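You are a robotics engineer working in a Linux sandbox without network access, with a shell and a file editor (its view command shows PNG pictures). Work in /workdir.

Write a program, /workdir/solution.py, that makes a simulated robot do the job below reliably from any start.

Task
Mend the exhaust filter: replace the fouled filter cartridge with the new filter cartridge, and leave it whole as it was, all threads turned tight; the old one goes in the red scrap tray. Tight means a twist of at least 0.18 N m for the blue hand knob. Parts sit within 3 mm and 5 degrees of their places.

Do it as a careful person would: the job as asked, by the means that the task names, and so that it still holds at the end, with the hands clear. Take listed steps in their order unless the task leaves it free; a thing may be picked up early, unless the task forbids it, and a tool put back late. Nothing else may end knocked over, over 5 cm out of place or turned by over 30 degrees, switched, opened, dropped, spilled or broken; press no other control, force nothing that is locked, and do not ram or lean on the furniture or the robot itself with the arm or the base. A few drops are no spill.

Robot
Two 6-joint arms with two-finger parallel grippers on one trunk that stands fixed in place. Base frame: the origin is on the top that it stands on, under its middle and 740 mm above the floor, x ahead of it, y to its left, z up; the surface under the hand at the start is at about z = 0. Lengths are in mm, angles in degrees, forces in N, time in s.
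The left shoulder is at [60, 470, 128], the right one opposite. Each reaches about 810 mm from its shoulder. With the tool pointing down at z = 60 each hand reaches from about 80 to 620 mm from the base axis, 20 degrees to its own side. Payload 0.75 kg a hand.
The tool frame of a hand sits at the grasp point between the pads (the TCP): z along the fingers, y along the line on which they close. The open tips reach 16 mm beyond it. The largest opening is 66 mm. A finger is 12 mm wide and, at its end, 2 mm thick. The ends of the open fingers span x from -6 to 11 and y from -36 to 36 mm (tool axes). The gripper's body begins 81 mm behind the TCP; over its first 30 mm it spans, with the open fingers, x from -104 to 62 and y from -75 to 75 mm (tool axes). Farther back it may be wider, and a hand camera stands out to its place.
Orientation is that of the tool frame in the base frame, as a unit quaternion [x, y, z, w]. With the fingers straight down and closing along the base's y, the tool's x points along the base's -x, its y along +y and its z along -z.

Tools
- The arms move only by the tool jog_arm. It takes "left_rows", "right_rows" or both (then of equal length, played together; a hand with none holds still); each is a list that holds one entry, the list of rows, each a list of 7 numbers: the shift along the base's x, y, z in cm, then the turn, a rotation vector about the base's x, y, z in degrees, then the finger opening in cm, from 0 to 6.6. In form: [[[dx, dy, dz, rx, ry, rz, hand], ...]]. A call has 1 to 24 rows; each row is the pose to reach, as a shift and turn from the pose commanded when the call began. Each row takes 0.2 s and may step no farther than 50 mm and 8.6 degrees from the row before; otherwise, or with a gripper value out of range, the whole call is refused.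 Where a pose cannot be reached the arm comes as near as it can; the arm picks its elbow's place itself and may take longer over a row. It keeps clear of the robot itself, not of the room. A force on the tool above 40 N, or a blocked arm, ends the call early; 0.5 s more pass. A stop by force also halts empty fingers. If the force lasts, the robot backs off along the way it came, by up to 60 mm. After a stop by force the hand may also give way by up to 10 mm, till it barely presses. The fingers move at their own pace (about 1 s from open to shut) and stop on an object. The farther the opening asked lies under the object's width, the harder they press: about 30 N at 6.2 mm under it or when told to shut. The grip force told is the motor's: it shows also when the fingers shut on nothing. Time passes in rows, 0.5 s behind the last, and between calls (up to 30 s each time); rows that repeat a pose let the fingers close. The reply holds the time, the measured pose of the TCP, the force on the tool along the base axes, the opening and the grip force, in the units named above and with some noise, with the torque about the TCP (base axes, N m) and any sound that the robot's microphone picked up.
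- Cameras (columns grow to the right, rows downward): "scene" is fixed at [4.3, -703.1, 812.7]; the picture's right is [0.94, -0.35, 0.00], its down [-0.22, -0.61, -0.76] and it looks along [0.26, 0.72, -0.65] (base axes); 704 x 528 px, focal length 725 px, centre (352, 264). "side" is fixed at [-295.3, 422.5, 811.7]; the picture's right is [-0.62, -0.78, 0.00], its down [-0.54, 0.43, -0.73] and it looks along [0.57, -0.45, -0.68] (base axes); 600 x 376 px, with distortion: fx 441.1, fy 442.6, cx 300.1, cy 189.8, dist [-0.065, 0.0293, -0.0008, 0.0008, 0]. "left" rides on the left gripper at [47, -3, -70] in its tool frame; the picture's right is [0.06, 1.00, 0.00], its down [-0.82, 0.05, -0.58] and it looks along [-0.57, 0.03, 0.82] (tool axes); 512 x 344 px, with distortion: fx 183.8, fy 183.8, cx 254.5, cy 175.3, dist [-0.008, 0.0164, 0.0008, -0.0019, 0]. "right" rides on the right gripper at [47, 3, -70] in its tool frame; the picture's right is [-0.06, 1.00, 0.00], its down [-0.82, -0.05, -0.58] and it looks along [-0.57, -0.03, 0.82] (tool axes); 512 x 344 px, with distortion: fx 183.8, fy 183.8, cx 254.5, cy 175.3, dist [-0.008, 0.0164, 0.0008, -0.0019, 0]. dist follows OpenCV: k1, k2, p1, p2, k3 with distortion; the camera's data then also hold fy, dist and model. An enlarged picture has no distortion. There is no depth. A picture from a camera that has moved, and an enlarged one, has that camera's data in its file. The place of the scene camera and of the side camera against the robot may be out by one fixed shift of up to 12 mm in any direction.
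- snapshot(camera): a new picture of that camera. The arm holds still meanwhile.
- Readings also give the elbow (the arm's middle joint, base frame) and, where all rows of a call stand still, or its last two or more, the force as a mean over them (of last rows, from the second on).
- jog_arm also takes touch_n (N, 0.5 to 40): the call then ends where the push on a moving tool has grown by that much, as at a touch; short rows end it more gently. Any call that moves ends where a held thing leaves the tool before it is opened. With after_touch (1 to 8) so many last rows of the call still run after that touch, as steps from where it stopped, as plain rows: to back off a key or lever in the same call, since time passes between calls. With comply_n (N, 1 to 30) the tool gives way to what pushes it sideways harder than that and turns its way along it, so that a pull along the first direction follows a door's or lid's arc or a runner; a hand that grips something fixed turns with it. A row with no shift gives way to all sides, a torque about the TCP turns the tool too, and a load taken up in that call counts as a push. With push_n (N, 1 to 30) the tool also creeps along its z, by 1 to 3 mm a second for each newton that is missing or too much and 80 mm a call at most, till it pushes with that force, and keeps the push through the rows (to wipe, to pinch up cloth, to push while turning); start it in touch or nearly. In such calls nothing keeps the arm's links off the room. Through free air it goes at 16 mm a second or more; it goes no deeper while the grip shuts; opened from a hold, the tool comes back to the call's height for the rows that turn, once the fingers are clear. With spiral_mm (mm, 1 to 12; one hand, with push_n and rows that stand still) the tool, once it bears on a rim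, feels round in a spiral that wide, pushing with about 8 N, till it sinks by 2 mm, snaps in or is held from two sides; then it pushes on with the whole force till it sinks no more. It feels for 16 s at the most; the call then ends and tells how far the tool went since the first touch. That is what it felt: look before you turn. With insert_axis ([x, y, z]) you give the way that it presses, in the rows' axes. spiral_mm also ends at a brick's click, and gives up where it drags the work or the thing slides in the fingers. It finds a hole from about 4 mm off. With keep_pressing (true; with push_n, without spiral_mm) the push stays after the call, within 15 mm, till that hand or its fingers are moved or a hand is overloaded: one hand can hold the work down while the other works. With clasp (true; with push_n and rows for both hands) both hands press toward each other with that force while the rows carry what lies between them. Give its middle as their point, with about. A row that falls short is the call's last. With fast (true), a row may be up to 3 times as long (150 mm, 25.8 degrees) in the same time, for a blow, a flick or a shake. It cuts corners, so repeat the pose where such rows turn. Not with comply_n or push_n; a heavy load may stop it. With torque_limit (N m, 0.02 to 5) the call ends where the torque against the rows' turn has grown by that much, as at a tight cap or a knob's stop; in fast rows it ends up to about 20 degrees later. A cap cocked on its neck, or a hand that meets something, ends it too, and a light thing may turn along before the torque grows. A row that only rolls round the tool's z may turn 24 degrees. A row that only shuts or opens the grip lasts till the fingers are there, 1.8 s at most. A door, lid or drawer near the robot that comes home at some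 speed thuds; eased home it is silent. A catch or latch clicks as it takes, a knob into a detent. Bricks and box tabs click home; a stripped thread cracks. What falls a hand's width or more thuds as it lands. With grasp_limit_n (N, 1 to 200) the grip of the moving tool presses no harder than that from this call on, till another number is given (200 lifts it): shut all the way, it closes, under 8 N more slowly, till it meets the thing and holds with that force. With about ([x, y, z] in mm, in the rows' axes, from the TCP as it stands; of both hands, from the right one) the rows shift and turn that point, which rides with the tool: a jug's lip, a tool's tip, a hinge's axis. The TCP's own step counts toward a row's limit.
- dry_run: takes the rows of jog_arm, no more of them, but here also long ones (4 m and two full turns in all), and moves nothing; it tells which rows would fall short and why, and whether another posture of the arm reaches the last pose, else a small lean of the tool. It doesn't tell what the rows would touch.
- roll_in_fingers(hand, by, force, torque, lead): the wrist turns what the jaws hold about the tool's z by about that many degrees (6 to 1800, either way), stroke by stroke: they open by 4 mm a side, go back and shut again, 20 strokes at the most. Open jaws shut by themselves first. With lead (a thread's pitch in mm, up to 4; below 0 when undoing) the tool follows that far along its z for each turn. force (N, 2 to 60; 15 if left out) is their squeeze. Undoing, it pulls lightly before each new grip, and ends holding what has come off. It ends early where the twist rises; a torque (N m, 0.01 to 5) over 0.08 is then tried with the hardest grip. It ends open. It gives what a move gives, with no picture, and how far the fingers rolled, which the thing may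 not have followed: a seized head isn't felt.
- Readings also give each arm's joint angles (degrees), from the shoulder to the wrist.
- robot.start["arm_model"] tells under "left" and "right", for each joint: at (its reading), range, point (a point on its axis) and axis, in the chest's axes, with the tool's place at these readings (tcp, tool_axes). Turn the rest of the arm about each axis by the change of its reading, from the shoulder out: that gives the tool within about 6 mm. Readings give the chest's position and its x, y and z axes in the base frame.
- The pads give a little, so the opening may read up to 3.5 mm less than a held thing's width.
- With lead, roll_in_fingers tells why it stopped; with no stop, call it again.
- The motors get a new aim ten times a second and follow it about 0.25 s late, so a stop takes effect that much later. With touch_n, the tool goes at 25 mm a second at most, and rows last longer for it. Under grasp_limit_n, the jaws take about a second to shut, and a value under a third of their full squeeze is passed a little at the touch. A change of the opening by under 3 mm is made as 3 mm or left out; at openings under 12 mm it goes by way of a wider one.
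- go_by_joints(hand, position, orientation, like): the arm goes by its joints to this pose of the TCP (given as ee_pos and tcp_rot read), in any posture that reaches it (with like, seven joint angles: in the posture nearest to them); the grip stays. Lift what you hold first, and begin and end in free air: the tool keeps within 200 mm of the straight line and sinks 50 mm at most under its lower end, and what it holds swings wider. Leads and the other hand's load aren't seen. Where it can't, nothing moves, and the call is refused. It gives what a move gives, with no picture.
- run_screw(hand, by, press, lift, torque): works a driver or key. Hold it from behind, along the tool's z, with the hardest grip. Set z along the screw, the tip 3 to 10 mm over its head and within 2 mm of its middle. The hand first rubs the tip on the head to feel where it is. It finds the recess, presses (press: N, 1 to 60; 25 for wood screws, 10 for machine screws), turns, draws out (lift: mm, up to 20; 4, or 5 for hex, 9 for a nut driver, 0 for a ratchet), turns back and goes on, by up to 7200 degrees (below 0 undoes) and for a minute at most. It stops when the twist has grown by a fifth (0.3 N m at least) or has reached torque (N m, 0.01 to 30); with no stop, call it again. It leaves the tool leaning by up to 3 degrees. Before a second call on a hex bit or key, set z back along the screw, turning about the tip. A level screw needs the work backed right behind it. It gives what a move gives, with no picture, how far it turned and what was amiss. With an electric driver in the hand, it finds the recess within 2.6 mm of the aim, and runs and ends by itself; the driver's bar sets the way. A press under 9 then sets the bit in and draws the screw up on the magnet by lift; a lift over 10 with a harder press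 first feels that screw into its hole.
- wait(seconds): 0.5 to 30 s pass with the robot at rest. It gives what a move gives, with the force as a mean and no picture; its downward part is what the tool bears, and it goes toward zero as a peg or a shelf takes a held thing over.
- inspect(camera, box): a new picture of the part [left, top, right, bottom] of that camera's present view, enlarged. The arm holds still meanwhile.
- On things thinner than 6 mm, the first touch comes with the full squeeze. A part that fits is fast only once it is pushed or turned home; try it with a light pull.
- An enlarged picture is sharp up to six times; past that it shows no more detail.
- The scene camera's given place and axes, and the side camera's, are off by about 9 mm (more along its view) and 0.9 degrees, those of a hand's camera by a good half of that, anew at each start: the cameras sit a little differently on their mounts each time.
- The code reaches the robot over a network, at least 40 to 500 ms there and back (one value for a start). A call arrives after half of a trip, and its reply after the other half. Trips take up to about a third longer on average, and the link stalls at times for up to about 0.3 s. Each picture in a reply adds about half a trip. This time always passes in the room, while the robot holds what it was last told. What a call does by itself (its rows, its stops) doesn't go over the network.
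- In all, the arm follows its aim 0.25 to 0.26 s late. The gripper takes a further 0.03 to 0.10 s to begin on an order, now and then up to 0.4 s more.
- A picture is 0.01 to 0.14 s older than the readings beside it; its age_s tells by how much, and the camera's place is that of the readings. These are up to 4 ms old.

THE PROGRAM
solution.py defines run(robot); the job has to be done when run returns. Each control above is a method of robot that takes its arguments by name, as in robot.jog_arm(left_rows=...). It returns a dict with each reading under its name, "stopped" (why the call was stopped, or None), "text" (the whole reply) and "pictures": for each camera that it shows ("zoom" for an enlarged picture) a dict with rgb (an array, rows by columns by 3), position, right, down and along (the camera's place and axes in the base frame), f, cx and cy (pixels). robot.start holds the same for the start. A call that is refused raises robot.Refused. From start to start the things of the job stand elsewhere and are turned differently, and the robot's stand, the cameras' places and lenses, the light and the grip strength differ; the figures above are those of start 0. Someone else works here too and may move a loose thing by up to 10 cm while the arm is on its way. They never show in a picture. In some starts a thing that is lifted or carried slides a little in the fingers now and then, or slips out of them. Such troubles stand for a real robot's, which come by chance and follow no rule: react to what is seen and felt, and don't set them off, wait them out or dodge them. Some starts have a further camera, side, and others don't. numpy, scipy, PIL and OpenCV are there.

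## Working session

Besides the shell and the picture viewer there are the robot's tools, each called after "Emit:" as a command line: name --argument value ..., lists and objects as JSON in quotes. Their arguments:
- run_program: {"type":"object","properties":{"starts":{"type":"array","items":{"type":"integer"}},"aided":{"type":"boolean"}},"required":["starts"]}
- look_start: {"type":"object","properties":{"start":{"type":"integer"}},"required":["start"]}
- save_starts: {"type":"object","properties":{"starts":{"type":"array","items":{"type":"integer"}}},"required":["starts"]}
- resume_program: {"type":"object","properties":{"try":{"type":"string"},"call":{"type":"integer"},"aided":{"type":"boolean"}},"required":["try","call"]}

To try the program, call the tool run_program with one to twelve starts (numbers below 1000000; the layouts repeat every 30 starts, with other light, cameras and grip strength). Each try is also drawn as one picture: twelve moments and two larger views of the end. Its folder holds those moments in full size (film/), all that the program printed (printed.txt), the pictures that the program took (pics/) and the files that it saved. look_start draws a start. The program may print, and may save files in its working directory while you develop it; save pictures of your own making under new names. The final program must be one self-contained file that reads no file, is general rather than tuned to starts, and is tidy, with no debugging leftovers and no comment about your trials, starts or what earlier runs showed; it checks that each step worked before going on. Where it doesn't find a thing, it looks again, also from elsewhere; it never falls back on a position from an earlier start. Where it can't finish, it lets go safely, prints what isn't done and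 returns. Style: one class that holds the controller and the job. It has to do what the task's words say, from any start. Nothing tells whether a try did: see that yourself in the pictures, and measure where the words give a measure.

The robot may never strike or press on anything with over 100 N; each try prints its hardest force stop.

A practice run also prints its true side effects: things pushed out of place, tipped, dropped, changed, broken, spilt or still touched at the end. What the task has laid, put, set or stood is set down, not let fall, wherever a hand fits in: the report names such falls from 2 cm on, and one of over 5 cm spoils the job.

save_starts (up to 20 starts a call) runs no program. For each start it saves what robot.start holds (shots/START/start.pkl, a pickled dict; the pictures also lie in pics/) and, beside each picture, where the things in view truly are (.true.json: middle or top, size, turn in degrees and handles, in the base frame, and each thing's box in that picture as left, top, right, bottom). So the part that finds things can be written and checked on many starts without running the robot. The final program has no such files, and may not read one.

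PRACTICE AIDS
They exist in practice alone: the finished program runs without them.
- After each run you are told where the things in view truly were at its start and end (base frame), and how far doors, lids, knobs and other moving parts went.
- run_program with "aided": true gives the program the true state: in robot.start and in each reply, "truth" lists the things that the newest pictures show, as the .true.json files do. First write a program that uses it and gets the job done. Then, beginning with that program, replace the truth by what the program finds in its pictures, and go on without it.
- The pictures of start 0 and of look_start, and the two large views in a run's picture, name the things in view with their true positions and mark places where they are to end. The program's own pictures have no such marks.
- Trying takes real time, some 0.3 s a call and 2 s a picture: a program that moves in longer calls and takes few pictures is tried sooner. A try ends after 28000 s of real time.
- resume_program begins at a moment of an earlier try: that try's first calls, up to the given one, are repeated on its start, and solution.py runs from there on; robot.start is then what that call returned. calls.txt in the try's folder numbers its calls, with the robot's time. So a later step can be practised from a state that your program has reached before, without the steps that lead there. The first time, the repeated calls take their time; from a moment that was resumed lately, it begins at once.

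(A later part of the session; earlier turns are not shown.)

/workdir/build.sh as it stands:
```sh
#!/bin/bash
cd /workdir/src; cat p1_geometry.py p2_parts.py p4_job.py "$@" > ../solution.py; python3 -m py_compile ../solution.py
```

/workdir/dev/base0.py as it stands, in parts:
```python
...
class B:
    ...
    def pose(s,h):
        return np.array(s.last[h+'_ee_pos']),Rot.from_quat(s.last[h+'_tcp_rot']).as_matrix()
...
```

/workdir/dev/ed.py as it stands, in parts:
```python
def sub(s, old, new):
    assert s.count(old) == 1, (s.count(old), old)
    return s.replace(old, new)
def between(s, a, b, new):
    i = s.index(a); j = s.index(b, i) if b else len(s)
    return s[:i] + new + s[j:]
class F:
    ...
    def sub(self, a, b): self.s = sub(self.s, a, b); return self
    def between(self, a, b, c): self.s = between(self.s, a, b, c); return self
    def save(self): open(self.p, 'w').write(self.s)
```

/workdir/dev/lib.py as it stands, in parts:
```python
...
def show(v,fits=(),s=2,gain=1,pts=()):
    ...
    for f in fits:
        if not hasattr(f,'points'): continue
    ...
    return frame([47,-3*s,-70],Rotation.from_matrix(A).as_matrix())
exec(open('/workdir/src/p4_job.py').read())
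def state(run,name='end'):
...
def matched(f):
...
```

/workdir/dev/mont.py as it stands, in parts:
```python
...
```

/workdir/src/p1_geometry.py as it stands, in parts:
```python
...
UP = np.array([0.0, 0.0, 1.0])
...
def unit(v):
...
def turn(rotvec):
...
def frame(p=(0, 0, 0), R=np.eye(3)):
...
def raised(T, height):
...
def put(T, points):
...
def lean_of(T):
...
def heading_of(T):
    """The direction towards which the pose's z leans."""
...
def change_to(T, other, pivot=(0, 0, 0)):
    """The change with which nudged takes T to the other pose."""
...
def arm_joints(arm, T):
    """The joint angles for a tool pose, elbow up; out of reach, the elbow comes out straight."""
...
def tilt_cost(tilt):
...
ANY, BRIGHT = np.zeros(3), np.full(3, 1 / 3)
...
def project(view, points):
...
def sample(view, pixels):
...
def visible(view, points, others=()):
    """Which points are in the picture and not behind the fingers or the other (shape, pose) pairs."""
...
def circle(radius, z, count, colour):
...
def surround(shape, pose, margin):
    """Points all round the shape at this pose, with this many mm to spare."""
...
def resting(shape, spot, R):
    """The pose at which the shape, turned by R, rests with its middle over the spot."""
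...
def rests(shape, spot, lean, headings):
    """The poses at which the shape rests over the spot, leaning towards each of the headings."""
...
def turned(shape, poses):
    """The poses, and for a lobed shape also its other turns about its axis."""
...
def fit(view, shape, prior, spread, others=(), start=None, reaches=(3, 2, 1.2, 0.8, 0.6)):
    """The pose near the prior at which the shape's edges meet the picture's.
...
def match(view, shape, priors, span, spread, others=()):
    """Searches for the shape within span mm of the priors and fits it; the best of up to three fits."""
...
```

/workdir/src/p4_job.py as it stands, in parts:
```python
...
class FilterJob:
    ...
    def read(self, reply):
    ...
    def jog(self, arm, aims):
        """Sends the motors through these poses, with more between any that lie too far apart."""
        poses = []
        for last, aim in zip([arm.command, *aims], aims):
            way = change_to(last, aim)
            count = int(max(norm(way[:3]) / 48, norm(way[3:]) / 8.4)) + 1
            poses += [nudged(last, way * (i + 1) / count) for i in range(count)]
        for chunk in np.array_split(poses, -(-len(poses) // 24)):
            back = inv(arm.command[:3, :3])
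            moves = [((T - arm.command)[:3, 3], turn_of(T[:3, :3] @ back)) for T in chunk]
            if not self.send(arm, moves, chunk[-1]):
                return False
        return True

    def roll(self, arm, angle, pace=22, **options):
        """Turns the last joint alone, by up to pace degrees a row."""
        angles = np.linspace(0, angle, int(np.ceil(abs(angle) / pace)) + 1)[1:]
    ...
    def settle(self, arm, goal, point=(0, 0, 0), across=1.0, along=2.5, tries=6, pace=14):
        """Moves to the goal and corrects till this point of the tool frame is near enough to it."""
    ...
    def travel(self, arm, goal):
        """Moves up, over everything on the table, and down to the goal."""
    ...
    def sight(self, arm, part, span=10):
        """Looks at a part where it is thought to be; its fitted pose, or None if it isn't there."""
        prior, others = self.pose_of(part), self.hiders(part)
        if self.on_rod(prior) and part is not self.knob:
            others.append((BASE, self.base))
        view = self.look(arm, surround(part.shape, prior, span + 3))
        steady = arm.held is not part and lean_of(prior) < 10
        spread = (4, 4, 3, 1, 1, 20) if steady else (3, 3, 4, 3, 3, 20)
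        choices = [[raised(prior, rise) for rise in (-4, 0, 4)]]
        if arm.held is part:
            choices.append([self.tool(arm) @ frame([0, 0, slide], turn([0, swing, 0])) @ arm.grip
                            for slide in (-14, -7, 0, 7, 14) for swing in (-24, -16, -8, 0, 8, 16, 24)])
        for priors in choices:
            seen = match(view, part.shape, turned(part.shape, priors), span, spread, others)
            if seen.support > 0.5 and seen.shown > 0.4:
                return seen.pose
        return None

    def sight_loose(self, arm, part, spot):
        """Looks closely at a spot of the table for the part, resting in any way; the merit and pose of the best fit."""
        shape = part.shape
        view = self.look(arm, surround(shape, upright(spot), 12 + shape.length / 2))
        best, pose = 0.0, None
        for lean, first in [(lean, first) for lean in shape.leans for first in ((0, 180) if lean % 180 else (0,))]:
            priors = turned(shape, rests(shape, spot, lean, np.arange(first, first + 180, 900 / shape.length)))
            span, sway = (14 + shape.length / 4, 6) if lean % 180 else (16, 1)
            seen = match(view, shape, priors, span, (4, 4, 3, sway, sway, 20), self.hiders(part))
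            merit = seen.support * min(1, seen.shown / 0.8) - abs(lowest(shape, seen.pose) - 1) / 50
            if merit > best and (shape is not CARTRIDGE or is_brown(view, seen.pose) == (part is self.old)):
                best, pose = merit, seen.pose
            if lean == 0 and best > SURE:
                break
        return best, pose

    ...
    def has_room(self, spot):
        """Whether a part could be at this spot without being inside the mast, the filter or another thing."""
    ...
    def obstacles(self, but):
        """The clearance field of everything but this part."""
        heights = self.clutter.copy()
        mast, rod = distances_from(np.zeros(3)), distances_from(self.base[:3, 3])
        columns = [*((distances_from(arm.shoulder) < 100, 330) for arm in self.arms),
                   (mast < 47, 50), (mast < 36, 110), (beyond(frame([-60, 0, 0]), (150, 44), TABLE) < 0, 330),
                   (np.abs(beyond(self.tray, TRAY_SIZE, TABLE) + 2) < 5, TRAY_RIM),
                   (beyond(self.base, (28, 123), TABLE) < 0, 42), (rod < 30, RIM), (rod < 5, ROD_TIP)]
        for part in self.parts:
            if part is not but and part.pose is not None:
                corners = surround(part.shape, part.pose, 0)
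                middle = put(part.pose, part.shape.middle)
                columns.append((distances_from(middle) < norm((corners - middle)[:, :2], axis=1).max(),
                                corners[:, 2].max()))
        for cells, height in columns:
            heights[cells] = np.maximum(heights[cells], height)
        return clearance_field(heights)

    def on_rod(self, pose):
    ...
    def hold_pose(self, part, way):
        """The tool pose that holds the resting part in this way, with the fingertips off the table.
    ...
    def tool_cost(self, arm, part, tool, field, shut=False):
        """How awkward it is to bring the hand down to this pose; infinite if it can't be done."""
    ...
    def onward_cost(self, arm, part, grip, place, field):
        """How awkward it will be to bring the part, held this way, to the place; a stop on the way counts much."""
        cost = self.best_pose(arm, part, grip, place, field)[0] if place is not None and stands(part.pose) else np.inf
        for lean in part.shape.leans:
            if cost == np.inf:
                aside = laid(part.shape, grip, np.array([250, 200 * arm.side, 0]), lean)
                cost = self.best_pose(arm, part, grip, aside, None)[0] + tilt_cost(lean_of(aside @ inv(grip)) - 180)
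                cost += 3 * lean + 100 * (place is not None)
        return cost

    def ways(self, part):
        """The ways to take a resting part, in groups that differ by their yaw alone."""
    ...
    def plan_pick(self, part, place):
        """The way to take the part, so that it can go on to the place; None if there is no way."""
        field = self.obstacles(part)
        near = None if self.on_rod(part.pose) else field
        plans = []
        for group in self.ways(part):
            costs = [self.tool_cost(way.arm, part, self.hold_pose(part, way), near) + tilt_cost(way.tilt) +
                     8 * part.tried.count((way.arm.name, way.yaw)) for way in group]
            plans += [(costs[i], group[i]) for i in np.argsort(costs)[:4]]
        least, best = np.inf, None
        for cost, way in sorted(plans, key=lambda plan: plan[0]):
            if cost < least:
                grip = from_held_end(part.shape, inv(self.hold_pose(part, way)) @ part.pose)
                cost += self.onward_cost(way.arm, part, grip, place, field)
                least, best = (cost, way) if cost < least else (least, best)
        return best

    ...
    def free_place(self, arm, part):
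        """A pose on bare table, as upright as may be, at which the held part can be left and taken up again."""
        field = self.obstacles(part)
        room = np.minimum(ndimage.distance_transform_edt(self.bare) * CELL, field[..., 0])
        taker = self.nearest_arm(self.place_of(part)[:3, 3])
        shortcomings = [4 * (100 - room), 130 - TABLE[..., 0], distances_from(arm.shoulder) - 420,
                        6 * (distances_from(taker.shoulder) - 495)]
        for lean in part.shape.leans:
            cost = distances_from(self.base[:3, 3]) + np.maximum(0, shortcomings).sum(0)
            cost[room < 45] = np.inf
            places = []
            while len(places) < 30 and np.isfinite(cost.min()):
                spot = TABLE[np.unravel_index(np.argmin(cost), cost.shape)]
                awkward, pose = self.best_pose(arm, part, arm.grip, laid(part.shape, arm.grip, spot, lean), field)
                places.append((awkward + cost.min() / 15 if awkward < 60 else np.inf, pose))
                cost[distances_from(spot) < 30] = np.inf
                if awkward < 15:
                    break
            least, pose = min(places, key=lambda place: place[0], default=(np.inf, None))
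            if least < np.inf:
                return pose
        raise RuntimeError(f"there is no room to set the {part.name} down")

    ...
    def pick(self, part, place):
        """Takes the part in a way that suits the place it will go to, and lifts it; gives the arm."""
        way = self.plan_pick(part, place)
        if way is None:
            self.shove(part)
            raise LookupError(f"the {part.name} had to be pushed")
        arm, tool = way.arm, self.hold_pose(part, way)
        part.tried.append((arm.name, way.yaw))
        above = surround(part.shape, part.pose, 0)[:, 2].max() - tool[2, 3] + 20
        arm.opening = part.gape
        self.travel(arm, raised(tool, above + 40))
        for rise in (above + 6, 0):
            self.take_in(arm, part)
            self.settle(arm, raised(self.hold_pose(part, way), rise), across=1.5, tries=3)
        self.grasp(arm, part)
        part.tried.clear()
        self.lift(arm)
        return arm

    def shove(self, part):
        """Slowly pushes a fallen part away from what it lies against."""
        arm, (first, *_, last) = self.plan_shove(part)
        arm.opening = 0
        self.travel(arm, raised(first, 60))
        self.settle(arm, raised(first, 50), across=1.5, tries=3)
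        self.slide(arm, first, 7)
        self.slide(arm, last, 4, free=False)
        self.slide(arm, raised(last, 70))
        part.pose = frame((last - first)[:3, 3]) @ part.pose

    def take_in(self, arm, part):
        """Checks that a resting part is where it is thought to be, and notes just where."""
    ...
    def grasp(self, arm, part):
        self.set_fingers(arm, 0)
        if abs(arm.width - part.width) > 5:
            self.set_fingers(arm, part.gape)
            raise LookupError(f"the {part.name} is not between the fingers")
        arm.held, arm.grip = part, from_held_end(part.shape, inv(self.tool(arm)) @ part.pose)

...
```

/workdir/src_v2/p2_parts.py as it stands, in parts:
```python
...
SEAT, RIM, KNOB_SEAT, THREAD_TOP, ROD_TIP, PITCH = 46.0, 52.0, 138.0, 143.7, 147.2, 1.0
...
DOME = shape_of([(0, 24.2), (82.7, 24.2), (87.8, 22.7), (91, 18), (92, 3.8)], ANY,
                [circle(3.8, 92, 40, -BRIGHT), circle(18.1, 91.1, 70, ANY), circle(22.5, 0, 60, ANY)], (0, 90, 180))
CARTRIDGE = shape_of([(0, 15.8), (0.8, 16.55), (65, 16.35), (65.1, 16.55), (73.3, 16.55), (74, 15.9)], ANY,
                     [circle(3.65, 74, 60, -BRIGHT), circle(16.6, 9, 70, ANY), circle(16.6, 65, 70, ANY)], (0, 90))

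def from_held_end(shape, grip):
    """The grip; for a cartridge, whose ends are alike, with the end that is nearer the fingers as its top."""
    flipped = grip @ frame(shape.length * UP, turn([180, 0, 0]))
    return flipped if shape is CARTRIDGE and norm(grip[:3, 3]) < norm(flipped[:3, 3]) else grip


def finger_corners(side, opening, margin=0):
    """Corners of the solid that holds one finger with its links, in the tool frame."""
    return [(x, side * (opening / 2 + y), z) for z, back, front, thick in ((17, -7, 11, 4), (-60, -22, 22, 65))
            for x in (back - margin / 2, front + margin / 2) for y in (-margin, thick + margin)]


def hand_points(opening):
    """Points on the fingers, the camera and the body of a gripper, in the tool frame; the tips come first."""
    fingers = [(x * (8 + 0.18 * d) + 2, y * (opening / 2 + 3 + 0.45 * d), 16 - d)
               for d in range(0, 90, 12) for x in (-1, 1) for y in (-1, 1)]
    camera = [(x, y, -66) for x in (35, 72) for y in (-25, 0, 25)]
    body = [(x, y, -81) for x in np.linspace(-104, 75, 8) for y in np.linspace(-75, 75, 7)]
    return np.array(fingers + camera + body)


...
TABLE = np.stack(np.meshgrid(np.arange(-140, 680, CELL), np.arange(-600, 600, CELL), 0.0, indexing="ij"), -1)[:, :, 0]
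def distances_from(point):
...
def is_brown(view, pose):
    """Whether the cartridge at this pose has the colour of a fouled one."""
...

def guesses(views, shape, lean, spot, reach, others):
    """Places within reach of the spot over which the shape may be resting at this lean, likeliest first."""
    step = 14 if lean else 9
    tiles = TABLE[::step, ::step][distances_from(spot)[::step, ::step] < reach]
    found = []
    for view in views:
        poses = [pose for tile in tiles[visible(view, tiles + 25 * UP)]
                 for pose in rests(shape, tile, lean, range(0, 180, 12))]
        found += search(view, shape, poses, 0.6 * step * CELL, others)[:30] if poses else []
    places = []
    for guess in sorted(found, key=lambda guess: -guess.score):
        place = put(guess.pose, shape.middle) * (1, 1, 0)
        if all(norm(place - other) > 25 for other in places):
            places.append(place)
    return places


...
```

View /workdir/v/a.png

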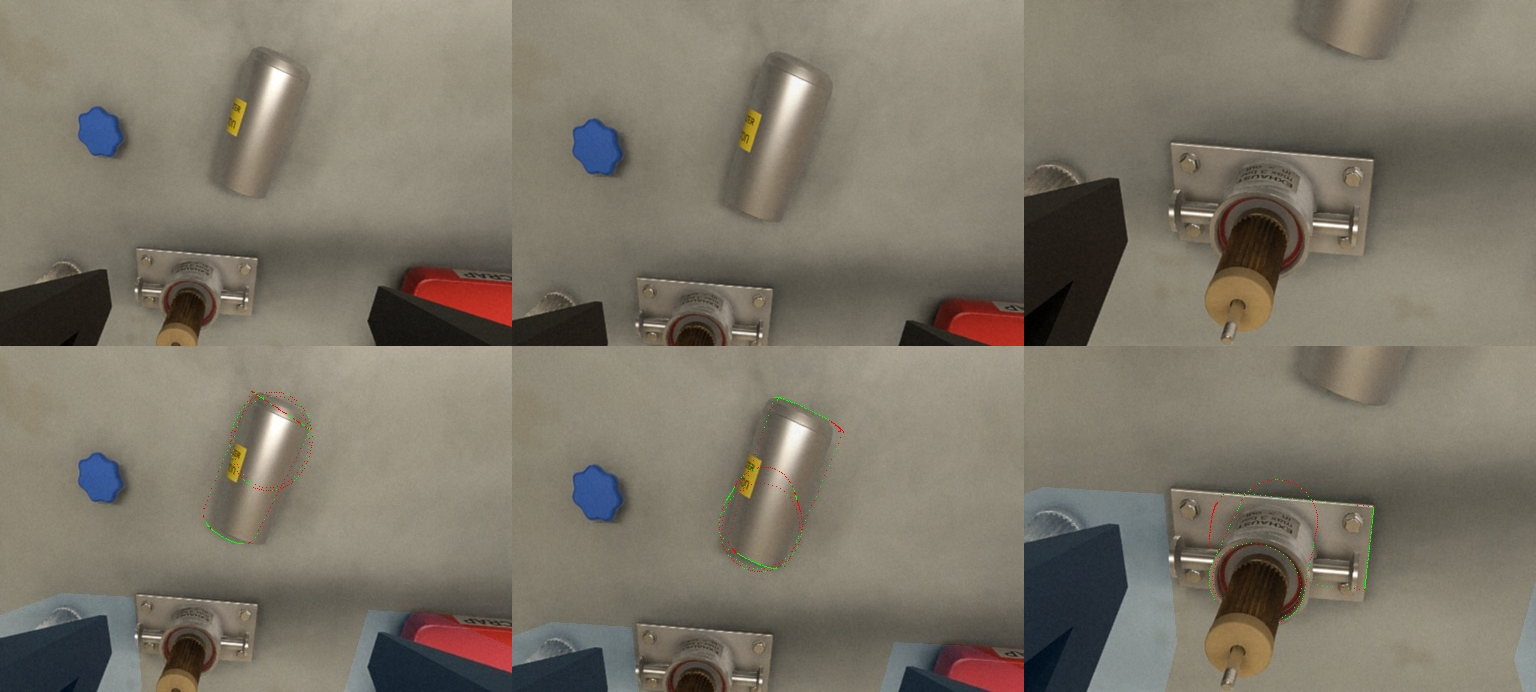

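```bash
cd /workdir; grep -l 'LOCATE dome' runs/0*/log.txt | while read f; do r=$(basename $(dirname $f)); echo "== $r"; ./L $r | awk '/LOCATE dome/{p=1} /plan dome/{p=2} /width|RECOVER/{if(p==2)p=0} p&&/DOME|located|plan dome/{ if($0!~/DOME/ || $4>0.45) print} /located/{if(p==1)p=0}' | cut -c1-120 | head -24; done
```

```text
== 023_start2
  plan dome right [ 285.56 -121.54   92.  ] lean 0 tilt 0 yaw 0 cpu 0.3
  v23 DOME sup 0.89 sh 0.91 d [0.3 0.3 0.5] at [ 286.1 -121.2   46.5] lean 0.4
  v24 DOME sup 0.81 sh 0.93 d [ 0.1  0.5 -0.2] at [ 287.  -120.2   46.4] lean 1.1
  plan dome right [ 167.89 -246.23   46.72] lean 0 tilt 0 yaw 0 cpu 0.4
  v58 DOME sup 0.80 sh 1.00 d [-0.5  0.4 -0.1] at [ 167.5 -245.8    0.6] lean 0.2
  v59 DOME sup 0.78 sh 1.00 d [-0.3  0.2  0.2] at [ 167.4 -245.6    0.8] lean 0.2
  v62 DOME sup 0.51 sh 1.00 d [17.  -0.3 -2. ] at [ 157.8 -250.7   19.8] lean 87.0
  v62 DOME sup 0.46 sh 0.75 d [-16.8   2.2  -0.4] at [ 215.9 -247.6   24.7] lean 91.1
  v64 DOME sup 0.70 sh 1.00 d [ 6.3  3.6 -3. ] at [ 158.9 -246.6   21.1] lean 89.9
  v64 DOME sup 0.71 sh 1.00 d [ 6.3  3.6 -3. ] at [ 158.9 -246.6   21.1] lean 89.9
  located [ 204.87 -247.58   21.2 ] lean 90 heading -1 low -3.1 cpu 19.3
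  plan dome right [ 204.87 -247.58   21.2 ] lean 90 tilt -18 yaw 0 cpu 0.7
  v65 DOME sup 0.69 sh 0.96 d [-1.7  1.6  2.9] at [ 157.1 -245.2   22.8] lean 88.4
  v66 DOME sup 0.61 sh 1.00 d [-0.1  0.5 -0.4] at [ 157.1 -244.8   22.4] lean 88.3
  v71 DOME sup 0.87 sh 1.00 d [ 3.4  2.5 -0.4] at [ 172.5 -249.5   -0.3] lean 1.3
  located [ 171.5  -249.14   45.64] lean 1 heading 159 low -0.9 cpu 1.0
  plan dome right [ 171.5  -249.14   45.64] lean 1 tilt 0 yaw 0 cpu 0.4
  v72 DOME sup 0.72 sh 1.00 d [-0.6  1.7  0.7] at [ 171.4 -247.7    0.3] lean 0.7
  v73 DOME sup 0.78 sh 1.00 d [-1.2  0.7  0.5] at [ 170.3 -246.9    0.8] lean 0.2
== 025_start16
  plan dome right [285.43 -69.33  92.  ] lean 0 tilt 0 yaw 0 cpu 0.3
  v20 DOME sup 0.81 sh 0.91 d [-0.5 -0.8  1.3] at [284.5 -70.9  47.3] lean 1.0
  v21 DOME sup 0.80 sh 0.91 d [ 0.3  1.4 -0. ] at [284.5 -70.   47.3] lean 0.9
  plan dome right [ 180.14 -207.55   46.44] lean 0 tilt 0 yaw 0 cpu 0.6
  v68 DOME sup 0.82 sh 1.00 d [-0.7  0.1  0.1] at [ 179.9 -207.7    0.6] lean 0.6
  v69 DOME sup 0.78 sh 1.00 d [ 0.1  0.3 -0.2] at [ 180.6 -207.7    0.3] lean 0.9
  v73 DOME sup 0.64 sh 1.00 d [16.7  3.3 -3.3] at [ 173.6 -206.6   19.5] lean 88.2
  v73 DOME sup 0.53 sh 1.00 d [16.4  2.2 -2.7] at [ 173.3 -206.2   19.5] lean 87.5
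  located [ 219.53 -205.1    20.9 ] lean 88 heading 2 low -4.7 cpu 9.4
  plan dome right [ 219.53 -205.1    20.9 ] lean 88 tilt -36 yaw 0 cpu 1.0
  v74 DOME sup 0.67 sh 0.94 d [0.3 1.4 3.7] at [ 173.9 -205.    24.1] lean 89.4
  v75 DOME sup 0.67 sh 1.00 d [0.  0.2 0.2] at [ 173.9 -204.7   24.5] lean 89.6
  plan dome right [ 176.74 -202.66   45.95] lean 0 tilt 0 yaw 0 cpu 0.6
  v79 DOME sup 0.81 sh 1.00 d [-2.   0.2  0.4] at [ 175.8 -202.6    0.4] lean 1.4
  v80 DOME sup 0.79 sh 1.00 d [-1.5  0.3  0.3] at [ 174.7 -202.5    0.6] lean 0.6
== 025_start48
  plan dome right [282.11 -20.68  92.  ] lean 0 tilt 0 yaw 0 cpu 0.3
  v20 DOME sup 0.89 sh 0.92 d [0.5 0.2 0.8] at [282.9 -20.6  46.8] lean 0.4
  v21 DOME sup 0.79 sh 0.92 d [-1.7 -0.8  0.9] at [280.6 -22.2  47.7] lean 1.2
  plan dome right [153.54  12.59  46.48] lean 0 tilt 8 yaw 0 cpu 0.7
  v66 DOME sup 0.78 sh 1.00 d [-0.4  0.3  0. ] at [153.3  12.7   0.5] lean 0.3
  v67 DOME sup 0.68 sh 1.00 d [-0.2 -0.2  0. ] at [153.4  12.3   0.5] lean 0.4
  v72 DOME sup 0.58 sh 0.89 d [ 2.1 -0.1 -3. ] at [  96.9 -138.4   20.3] lean 88.9
  v72 DOME sup 0.82 sh 0.89 d [-1.8 -1.3 -2.4] at [ 178.6 -105.9   22.9] lean 91.3
  located [ 135.77 -122.81   21.84] lean 91 heading -158 low -3.2 cpu 24.0
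  plan dome right [ 135.77 -122.81   21.84] lean 91 tilt 30 yaw 180 cpu 1.1
  v73 DOME sup 0.70 sh 0.56 d [ 0.9 -6.  -0.6] at [ 179.6 -112.2   20.8] lean 89.5
  v74 DOME sup 0.71 sh 0.90 d [ 0.1 -0.5  0.8] at [ 179.7 -112.7   21.7] lean 89.6
  v79 DOME sup 0.74 sh 0.93 d [-10.5  18.3  -3.4] at [ 150.7 -152.    20.9] lean 90.2
  located [ 192.94 -170.12   20.75] lean 90 heading -23 low -3.6 cpu 6.1
  plan dome right [ 192.94 -170.12   20.75] lean 90 tilt -42 yaw 0 cpu 0.9
  v80 DOME sup 0.70 sh 1.00 d [-2.4 -0.2  2.3] at [ 148.3 -152.1   22.8] lean 89.7
  v81 DOME sup 0.78 sh 1.00 d [ 0.2 -0.2  0.6] at [ 148.5 -152.3   23.2] lean 89.4
  v86 DOME sup 0.80 sh 1.00 d [ 0.5 -0.9 -1.9] at [153.7  19.4  -1.9] lean 0.3
  located [153.48  19.23  44.09] lean 0 heading -146 low -2.0 cpu 1.4
  plan dome right [153.48  19.23  44.09] lean 0 tilt 8 yaw 0 cpu 0.7
  v87 DOME sup 0.87 sh 1.00 d [ 0.5 -3.3  2.7] at [154.2  15.8   0.8] lean 0.3
  v88 DOME sup 0.71 sh 1.00 d [-0.2  0.2 -0. ] at [154.2  15.8   0.7] lean 0.4
== 025_start5
  plan dome right [ 287.21 -120.27   92.  ] lean 0 tilt 0 yaw 0 cpu 0.3
  v20 DOME sup 0.90 sh 0.91 d [ 0.1 -0.3  0.8] at [ 287.3 -120.6   46.8] lean 0.1
  v21 DOME sup 0.93 sh 0.91 d [0.5 0.3 0.1] at [ 288.1 -120.2   47. ] lean 0.4
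  plan dome right [ 325.15 -325.56   46.53] lean 0 tilt 0 yaw 0 cpu 0.5
  v96 DOME sup 0.72 sh 1.00 d [-0.6  0.4  0.2] at [ 324.9 -325.2    0.8] lean 0.5
  v97 DOME sup 0.77 sh 1.00 d [-0.5 -0.2  0.3] at [ 324.7 -325.4    1. ] lean 0.3
  v101 DOME sup 0.55 sh 1.00 d [-8.7 15.4  0.3] at [ 496.  -299.1   24. ] lean 89.3
  v101 DOME sup 0.49 sh 1.00 d [-7.4  6.5 -0.4] at [ 486.6 -216.6   25.7] lean 92.3
  located [ 490.92 -253.35   24.53] lean 89 heading 96 low -0.2 cpu 10.6
== 026_start52
  plan dome right 64 [ 289.05 -120.75   92.  ] lean 0 tilt 0 yaw 0 cpu 0.6
  v20 DOME sup 0.91 sh 0.91 d [0.5 0.3 1.2] at [ 289.6 -120.6   47.2] lean 0.2
  v21 DOME sup 0.80 sh 0.93 d [-0.4  0.2  0.2] at [ 288.8 -120.8   47.4] lean 0.7
  v22 DOME sup 0.86 sh 0.92 d [ 0.4 -0.2 -1.4] at [ 289.5 -121.1   46.6] lean 0.2
  located [ 289.48 -120.97   92.57] lean 0 heading 94 low 46.5 cpu 0.3
  plan dome right 64 [ 289.48 -120.97   92.57] lean 0 tilt 0 yaw 0 cpu 0.7
  v23 DOME sup 0.91 sh 0.92 d [0.4 0.1 0.4] at [ 289.9 -121.    47. ] lean 0.3
  v24 DOME sup 0.92 sh 0.92 d [0.5 0.4 0.2] at [ 290.4 -120.9   47.2] lean 0.2
  plan dome right 64 [ 282.16 -305.26   46.99] lean 0 tilt 0 yaw 0 cpu 0.6
  v42 DOME sup 0.79 sh 1.00 d [-0.4 -0.   0.1] at [ 282.  -305.2    1.1] lean 0.4
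  v43 DOME sup 0.83 sh 1.00 d [ 0.3  0.4 -0.1] at [ 282.6 -304.9    1. ] lean 0.4
== 027_start69
  plan dome right 64 [233.19 -24.55  92.  ] lean 0 tilt 0 yaw 0 cpu 0.5
  v20 DOME sup 0.80 sh 0.92 d [-0.4 -0.2  1.9] at [232.1 -25.3  48. ] lean 1.0
  v21 DOME sup 0.81 sh 0.95 d [0.5 1.4 0. ] at [232.1 -23.5  48. ] lean 0.8
  plan dome right 64 [ 113.76 -138.58   46.08] lean 0 tilt 0 yaw 0 cpu 0.8
  v39 DOME sup 0.82 sh 1.00 d [-0.4  0.4  0.1] at [ 113.9 -138.5    0.2] lean 0.7
  v40 DOME sup 0.91 sh 1.00 d [-1.2  0.8  0.3] at [ 112.9 -137.8    0.5] lean 0.2
  v42 DOME sup 0.87 sh 1.00 d [-0.1  1.  -0.8] at [ 113.  -139.3   -0.8] lean 0.2
  located [ 112.91 -139.13   45.17] lean 0 heading 123 low -0.9 cpu 1.2
  plan dome right 64 [ 112.91 -139.13   45.17] lean 0 tilt 0 yaw 0 cpu 0.7
  v43 DOME sup 0.86 sh 1.00 d [0.5 1.2 0.7] at [ 113.9 -138.1   -0.1] lean 0.7
  v46 DOME sup 0.96 sh 1.00 d [-0.8  1.6 -0.3] at [125.6 -65.3  -0.3] lean 0.1
  located [125.52 -65.33  45.65] lean 0 heading -151 low -0.4 cpu 1.3
  plan dome right 64 [125.52 -65.33  45.65] lean 0 tilt 0 yaw -45 cpu 0.6
  v47 DOME sup 0.83 sh 1.00 d [-0.5  1.2  1.5] at [125.  -64.3   1.2] lean 0.1
  v48 DOME sup 0.88 sh 1.00 d [0.1 0.1 0.3] at [125.2 -64.3   1.4] lean 0.2
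== 028_start48
  plan dome right 64 [283.12 -20.89  92.  ] lean 0 tilt 0 yaw 0 cpu 0.6
  v20 DOME sup 0.84 sh 0.91 d [-0.6 -0.4  1.3] at [282.2 -22.   47.4] lean 0.9
  v21 DOME sup 0.80 sh 0.91 d [0.2 0.3 0.2] at [282.1 -22.3  47.5] lean 0.9
  v25 DOME sup 0.47 sh 1.00 d [22.5 -1.7 -0.6] at [97.1 43.3 25.1] lean 91.9
  v26 DOME sup 0.52 sh 1.00 d [ 3.1  6.6 -0.6] at [95.6 48.9 20.8] lean 86.6
  v27 DOME sup 0.61 sh 0.78 d [16.8 -0.  -0.1] at [268.1 -49.8  25.6] lean 91.9
  v27 DOME sup 0.71 sh 0.74 d [16.9 -0.1 -0.5] at [268.5  42.1  25.3] lean 92.0
  v27 DOME sup 0.52 sh 0.79 d [ 11.4 -10.8  -2.7] at [263.  -14.7  89.3] lean 179.7
  located [268.72  -3.85  23.67] lean 92 heading -90 low -1.8 cpu 26.5
```

```bash
cd /workdir; cat > dev/k4.py <<'E'
exec(open('/workdir/dev/lib.py').read())
rows=[]
for f in sorted(glob.glob('/workdir/runs/02[3-8]_*/m*.pkl')):
    d=matched(f)
    if d.name!='DOME' or d.held=='dome' or getattr(d,'span',10)>10 or d.fit[2,3]>35: continue
    a=fit(d,DOME,d.fit,(3,3,4,3,3,20),d.others); b=fit(d,DOME,d.fit@frame(92*UP,turn([180,0,0])),(3,3,4,3,3,20),d.others)
    rows.append((lean_of(d.fit),a.support,b.support))
    if lean_of(d.fit)>10 or b.support>a.support-0.15: print(f[14:],round(lean_of(d.fit)),'%.2f %.2f'%(a.support,b.support))
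r=np.array(rows); r=r[r[:,0]<10]; print(len(r),r.mean(0),(r[:,1]-r[:,2]).min())
E
python3 dev/k4.py
cat > dev/k5.py <<'E'
exec(open('/workdir/dev/lib.py').read())
ims=[]
for f in ('028_start48/m025','028_start48/m026'):
    d=matched('/workdir/runs/%s.pkl'%f)
    P=resting(DOME,np.array([137,32,0.]),turn(160*UP)@turn([0,90,0]))
    r=match(d,DOME,rests(DOME,np.array([137,32,0.]),90,range(140,190,5)),15,(4,4,3,6,6,20))
    print(r.support,r.pose[:3,3],heading_of(r.pose),lean_of(r.pose))
    ims.append(show(d,[r],3)[60:760,500:1100])
Image.fromarray(np.hstack(ims)).save('/workdir/v/a.png')
E
python3 dev/k5.py
```

```text
023_start2/m065.pkl 88 0.68 0.50
023_start2/m066.pkl 88 0.61 0.24
025_start16/m074.pkl 89 0.66 0.41
025_start16/m075.pkl 90 0.67 0.48
025_start48/m073.pkl 89 0.70 0.64
025_start48/m074.pkl 90 0.70 0.42
025_start48/m077.pkl 0 0.14 0.17
025_start48/m080.pkl 90 0.70 0.54
025_start48/m081.pkl 89 0.78 0.49
027_start69/m044.pkl 0 0.10 0.09
104 [0.49 0.77 0.44] -0.02527333894028594
0.5098039215686274 [182.15  15.19  23.87] 164.07303864832963 90.37794713427047
0.6633663366336634 [180.34  19.41  22.43] 163.89104521050166 90.61173965416573
```

View /workdir/v/a.png

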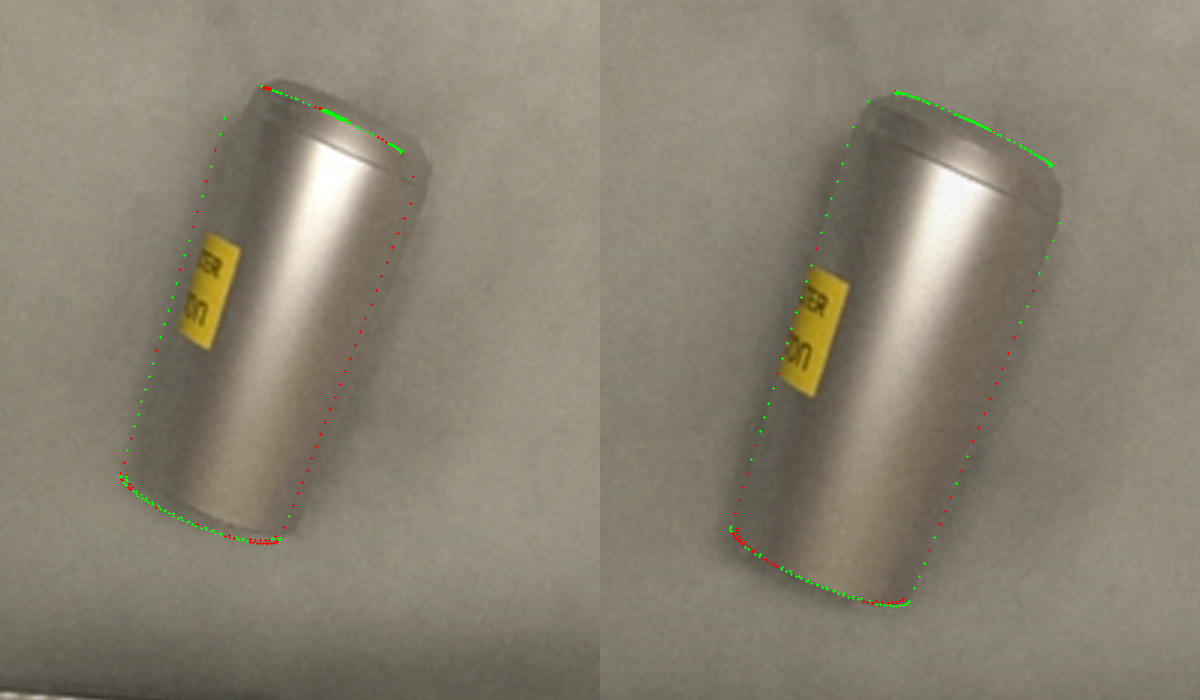

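```bash
cd /workdir; cat > dev/k6.py <<'E'
exec(open('/workdir/dev/ed.py').read())
f=F('p2_parts.py')
f.between('def from_held_end','def finger_corners','')
f.sub('''    body = [(x, y, -81) for x in np.linspace(-104, 75, 8) for y in np.linspace(-75, 75, 7)]
''','''    body = list(product(np.linspace(-104, 75, 15), np.linspace(-75, 75, 13), (-81, -111)))
''')
f.sub('''def guesses(views''','''def wrong_end(view, pose):
    """Whether the cartridge at this pose shows the wide bore of its foot at its top, or no such bore at its foot."""
    eye = put(inv(pose), view.pose[:3, 3])
    z = CARTRIDGE.length * (eye[2] > CARTRIDGE.middle[2])
    rings = put(pose, np.array([circle(radius, z, 24, ANY)[:, :3] for radius in (5.2, 6.2, 10, 12.5)]))
    if unit(eye - z * UP)[2] * (1 if z else -1) < 0.35 or not visible(view, rings).all():
        return False
    inner, outer = np.percentile(sample(view, project(view, rings)).mean(-1).reshape(2, -1), 30, axis=1)
    return (inner < 0.7 * outer) == (z > 0)


def right_way_round(view, shape, seen, spread, others):
    """The fit, turned end for end if the picture speaks for that."""
    flipped = fit(view, shape, seen.pose @ frame(shape.length * UP, turn([180, 0, 0])), spread, others)
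    wrong = wrong_end(view, seen.pose) if shape is CARTRIDGE else flipped.support > seen.support + 0.05
    return flipped if wrong else seen


def guesses(views''')
f.save()
f=F('p4_job.py')
f.sub('''            seen = match(view, part.shape, turned(part.shape, priors), span, spread, others)
            if seen.support''','''            seen = match(view, part.shape, turned(part.shape, priors), span, spread, others)
            if part not in (arm.held, self.old) and not self.on_rod(prior):
                seen = right_way_round(view, part.shape, seen, spread, others)
            if seen.support'''.replace('part not in (arm.held, self.old)','part is not arm.held and part is not self.old'))
f.sub("np.arange(first, first + 180, 900 / shape.length)","np.arange(first, first + 180, 600 / shape.length)")
f.sub('''            if merit > best and (shape is not CARTRIDGE or is_brown(view, seen.pose) == (part is self.old)):
''','''            alike = shape is not CARTRIDGE or is_brown(view, seen.pose) == (part is self.old)
            if merit > best and alike and self.has_room(put(seen.pose, shape.middle) * (1, 1, 0)):
''')
f.sub('''                return True
            short = arm_joints(arm, goal)''','''                return True
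            if norm(miss[:3]) > 12:
                break
            short = arm_joints(arm, goal)''')
f.sub("(rod < 5, ROD_TIP)","(rod < 8, ROD_TIP)")
f.between('''        for group in self.ways(part):
            costs''','''        least, best = np.inf, None
        for cost, way''','''        for group in self.ways(part):
            tools = [self.hold_pose(part, way) for way in group]
            costs = [self.tool_cost(way.arm, part, tool, near) + tilt_cost(way.tilt) +
                     sum(max(0, 50 - 2 * norm(change_to(tool, failed))) for failed in part.tried)
                     for way, tool in zip(group, tools)]
            plans += [(costs[i], group[i], tools[i]) for i in np.argsort(costs)[:4]]
''')
f.sub('''        for cost, way in sorted(plans, key=lambda plan: plan[0]):
            if cost < least:
                grip = from_held_end(part.shape, inv(self.hold_pose(part, way)) @ part.pose)
                cost += self.onward_cost(way.arm, part, grip, place, field)
''','''        for cost, way, tool in sorted(plans, key=lambda plan: plan[0]):
            if cost < least:
                cost += self.onward_cost(way.arm, part, inv(tool) @ part.pose, place, field)
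''')
f.sub('''        shortcomings = [4 * (100 - room), 130 - TABLE[..., 0], distances_from(arm.shoulder) - 420,
                        6 * (distances_from(taker.shoulder) - 495)]
        for lean in part.shape.leans:
''','''        for lean in part.shape.leans:
            shortcomings = [4 * ((150 if lean else 100) - room), 130 - TABLE[..., 0],
                            distances_from(arm.shoulder) - 420, 6 * (distances_from(taker.shoulder) - 495)]
''')
f.between('''        way = self.plan_pick(part, place)
        if way is None:''','''        self.grasp(arm, part)
        part.tried.clear()''','''        way = self.plan_pick(part, place) if len(part.tried) < 6 or self.on_rod(part.pose) else None
        if way is None:
            self.shove(part)
            raise LookupError(f"the {part.name} had to be pushed")
        arm, tool, axis = way.arm, self.hold_pose(part, way), part.pose[:3, 2]
        part.tried.append(tool)
        above = surround(part.shape, part.pose, 0)[:, 2].max() - tool[2, 3] + 20
        arm.opening = part.gape
        self.travel(arm, raised(tool, above + 40))
        for rise in (above + 6, 0):
            self.take_in(arm, part)
            if axis @ part.pose[:3, 2] < 0:
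                return self.pick(part, place)
            goal = raised(self.hold_pose(part, way), rise)
            self.settle(arm, goal, across=1.5, tries=3)
            if norm((self.tool(arm) - goal)[:3, 3]) > 7:
                raise LookupError(f"the way to the {part.name} is blocked")
''')
f.sub('''        part.pose = frame((last - first)[:3, 3]) @ part.pose
''','''        part.pose = frame((last - first)[:3, 3]) @ part.pose
        part.tried.clear()
''')
f.sub("from_held_end(part.shape, inv(self.tool(arm)) @ part.pose)","inv(self.tool(arm)) @ part.pose")
f.save()
E
python3 dev/k6.py; grep -n 'from_held_end' src/*.py; ./build.sh d1.py r3.py
cat > dev/k7.py <<'E'
exec(open('/workdir/dev/lib.py').read())
n=0
for f in sorted(glob.glob('/workdir/runs/02[5-8]_*/m*.pkl')):
    d=matched(f)
    if d.name=='BASE' or d.span>10 or d.fit[2,3]>35 and lean_of(d.fit)<20: continue
    if d.held and {'KNOB':'knob','DOME':'dome','CARTRIDGE':'cartridge'}[d.name] in d.held: continue
    S=globals()[d.name]
    if S is CARTRIDGE and is_brown(d,d.fit): continue
    a=fit(d,S,d.fit,d.spread,d.others); b=right_way_round(d,S,a,d.spread,d.others); n+=1
    if b is not a: print(f[14:],d.name,round(lean_of(d.fit)),'%.2f %.2f'%(a.support,b.support),round(lean_of(b.pose)))
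print(n)
E
python3 dev/k7.py
```

```text
025_start16/m093.pkl KNOB 177 0.76 1.00 3
025_start16/m094.pkl KNOB 178 0.74 1.00 2
028_start47/m060.pkl CARTRIDGE 0 0.79 0.96 180
028_start47/m063.pkl CARTRIDGE 2 0.71 0.78 178
028_start47/m064.pkl CARTRIDGE 2 0.55 0.63 178
028_start47/m077.pkl CARTRIDGE 90 0.79 0.82 90
028_start47/m078.pkl CARTRIDGE 89 0.80 0.82 90
028_start47/m086.pkl CARTRIDGE 0 0.79 0.96 180
028_start47/m089.pkl CARTRIDGE 0 0.72 0.77 179
028_start47/m090.pkl CARTRIDGE 0 0.67 0.74 179
028_start5/m065.pkl CARTRIDGE 0 0.85 0.93 180
028_start5/m066.pkl CARTRIDGE 2 0.78 0.89 178
028_start5/m067.pkl CARTRIDGE 1 0.74 0.88 178
028_start5/m099.pkl CARTRIDGE 1 0.79 0.86 179
028_start73/m069.pkl CARTRIDGE 90 0.78 0.81 90
028_start73/m072.pkl CARTRIDGE 1 0.75 0.91 179
028_start73/m073.pkl CARTRIDGE 1 0.78 0.87 178
028_start73/m074.pkl CARTRIDGE 1 0.61 0.72 179
028_start73/m106.pkl CARTRIDGE 1 0.76 0.83 179
383
```

Emit:
run_program --starts '[47,48,5,73]'

```text
start 47: the program ran to its end; ended at 1509 s after 756 calls; force stops 0; side effects: none; picture: runs/029_start47/film.png
truly, at the start (base frame, mm): new filter cartridge middle [299.0, 7.0, 37.0], turned 23.0 degrees; steel filter dome middle [185.0, -70.0, 92.0], turned -90.0 degrees; blue hand knob middle [185.0, -70.0, 150.0], turned -90.0 degrees; scrap top [205.0, 215.0, 4.0], turned -90.0 degrees; red scrap tray middle [205.0, 215.0, 18.0], turned -90.0 degrees; filter leaflet middle [505.0, -158.0, 133.0], turned -102.0 degrees
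truly, at the end (base frame, mm): new filter cartridge middle [185.0, -70.0, 83.0], turned 132.0 degrees; steel filter dome middle [185.0, -71.0, 92.0], turned -88.0 degrees; blue hand knob middle [185.0, -70.0, 150.0], turned -157.0 degrees; fouled filter cartridge middle [205.0, 218.0, 41.0], turned -44.0 degrees; scrap top [205.0, 215.0, 4.0], turned -90.0 degrees; red scrap tray middle [205.0, 215.0, 18.0], turned -90.0 degrees; filter leaflet middle [505.0, -158.0, 133.0], turned -102.0 degrees
> the new cartridge is not where it was
> the dome is not where it was
The cartridge is changed and the knob is tight.

start 48: the program ran to its end; ended at 1050 s after 463 calls; force stops 0; side effects: none; picture: runs/029_start48/film.png
truly, at the start (base frame, mm): new filter cartridge middle [287.0, -157.0, 37.0], turned -67.0 degrees; steel filter dome middle [285.0, -20.0, 92.0], turned -90.0 degrees; blue hand knob middle [285.0, -20.0, 150.0], turned -90.0 degrees; scrap top [305.0, 265.0, 4.0], turned -90.0 degrees; red scrap tray middle [305.0, 265.0, 18.0], turned -90.0 degrees; filter leaflet middle [539.0, -7.0, 133.0], turned -92.0 degrees
truly, at the end (base frame, mm): new filter cartridge middle [285.0, -20.0, 83.0], turned -118.0 degrees; steel filter dome middle [346.0, -26.0, 24.0], turned 16.0 degrees; blue hand knob middle [145.0, -87.0, 13.0], turned 146.0 degrees; fouled filter cartridge middle [303.0, 268.0, 41.0], turned -91.0 degrees; scrap top [305.0, 265.0, 4.0], turned -90.0 degrees; red scrap tray middle [305.0, 265.0, 18.0], turned -90.0 degrees
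> the fouled cartridge is not where it was
> the dome has slipped
> the dome is not where it was
> the dome has slipped
Stopped because no hand can take the dome where it is. Not done: fit the dome, screw the knob tight.

start 5: the program ran to its end; ended at 1515 s after 717 calls; force stops 0; side effects: none; picture: runs/029_start5/film.png
truly, at the start (base frame, mm): new filter cartridge middle [338.0, -181.0, 37.0], turned -145.0 degrees; steel filter dome middle [285.0, -120.0, 92.0], turned -90.0 degrees; blue hand knob middle [285.0, -120.0, 150.0], turned -90.0 degrees; scrap top [305.0, 165.0, 4.0], turned -90.0 degrees; red scrap tray middle [305.0, 165.0, 18.0], turned -90.0 degrees; filter leaflet middle [550.0, -90.0, 133.0], turned -84.0 degrees
truly, at the end (base frame, mm): new filter cartridge middle [162.0, -193.0, 17.0], turned 132.0 degrees; steel filter dome middle [267.0, -297.0, 46.0], turned -89.0 degrees; blue hand knob middle [145.0, -121.0, 13.0], turned 51.0 degrees; fouled filter cartridge middle [307.0, 167.0, 41.0], turned -16.0 degrees; scrap top [305.0, 165.0, 4.0], turned -90.0 degrees; red scrap tray middle [305.0, 165.0, 18.0], turned -90.0 degrees
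> the fouled cartridge is not where it was
> the new cartridge is not where it was
Stopped because the new cartridge could not be brought to its place. Not done: fit the new cartridge, fit the dome, screw the knob tight.

start 73: the program ran to its end; ended at 1422 s after 636 calls; force stops 0; side effects: none; picture: runs/029_start73/film.png
truly, at the start (base frame, mm): new filter cartridge middle [248.0, 93.0, 37.0], turned 113.0 degrees; steel filter dome middle [285.0, -20.0, 92.0], turned -90.0 degrees; blue hand knob middle [285.0, -20.0, 150.0], turned -90.0 degrees; scrap top [305.0, 265.0, 4.0], turned -90.0 degrees; red scrap tray middle [305.0, 265.0, 18.0], turned -90.0 degrees; filter leaflet middle [547.0, 11.0, 133.0], turned -91.0 degrees
truly, at the end (base frame, mm): new filter cartridge middle [285.0, -20.0, 83.0], turned 107.0 degrees; steel filter dome middle [286.0, -20.0, 92.0], turned -88.0 degrees; blue hand knob middle [285.0, -20.0, 150.0], turned 92.0 degrees; fouled filter cartridge middle [304.0, 270.0, 41.0], turned 30.0 degrees; scrap top [305.0, 265.0, 4.0], turned -90.0 degrees; red scrap tray middle [305.0, 265.0, 18.0], turned -90.0 degrees
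> the dome is not where it was
> the dome is not where it was
> the dome is not where it was
> the dome is not where it was
> the knob is not where it was
The cartridge is changed and the knob is tight.
```

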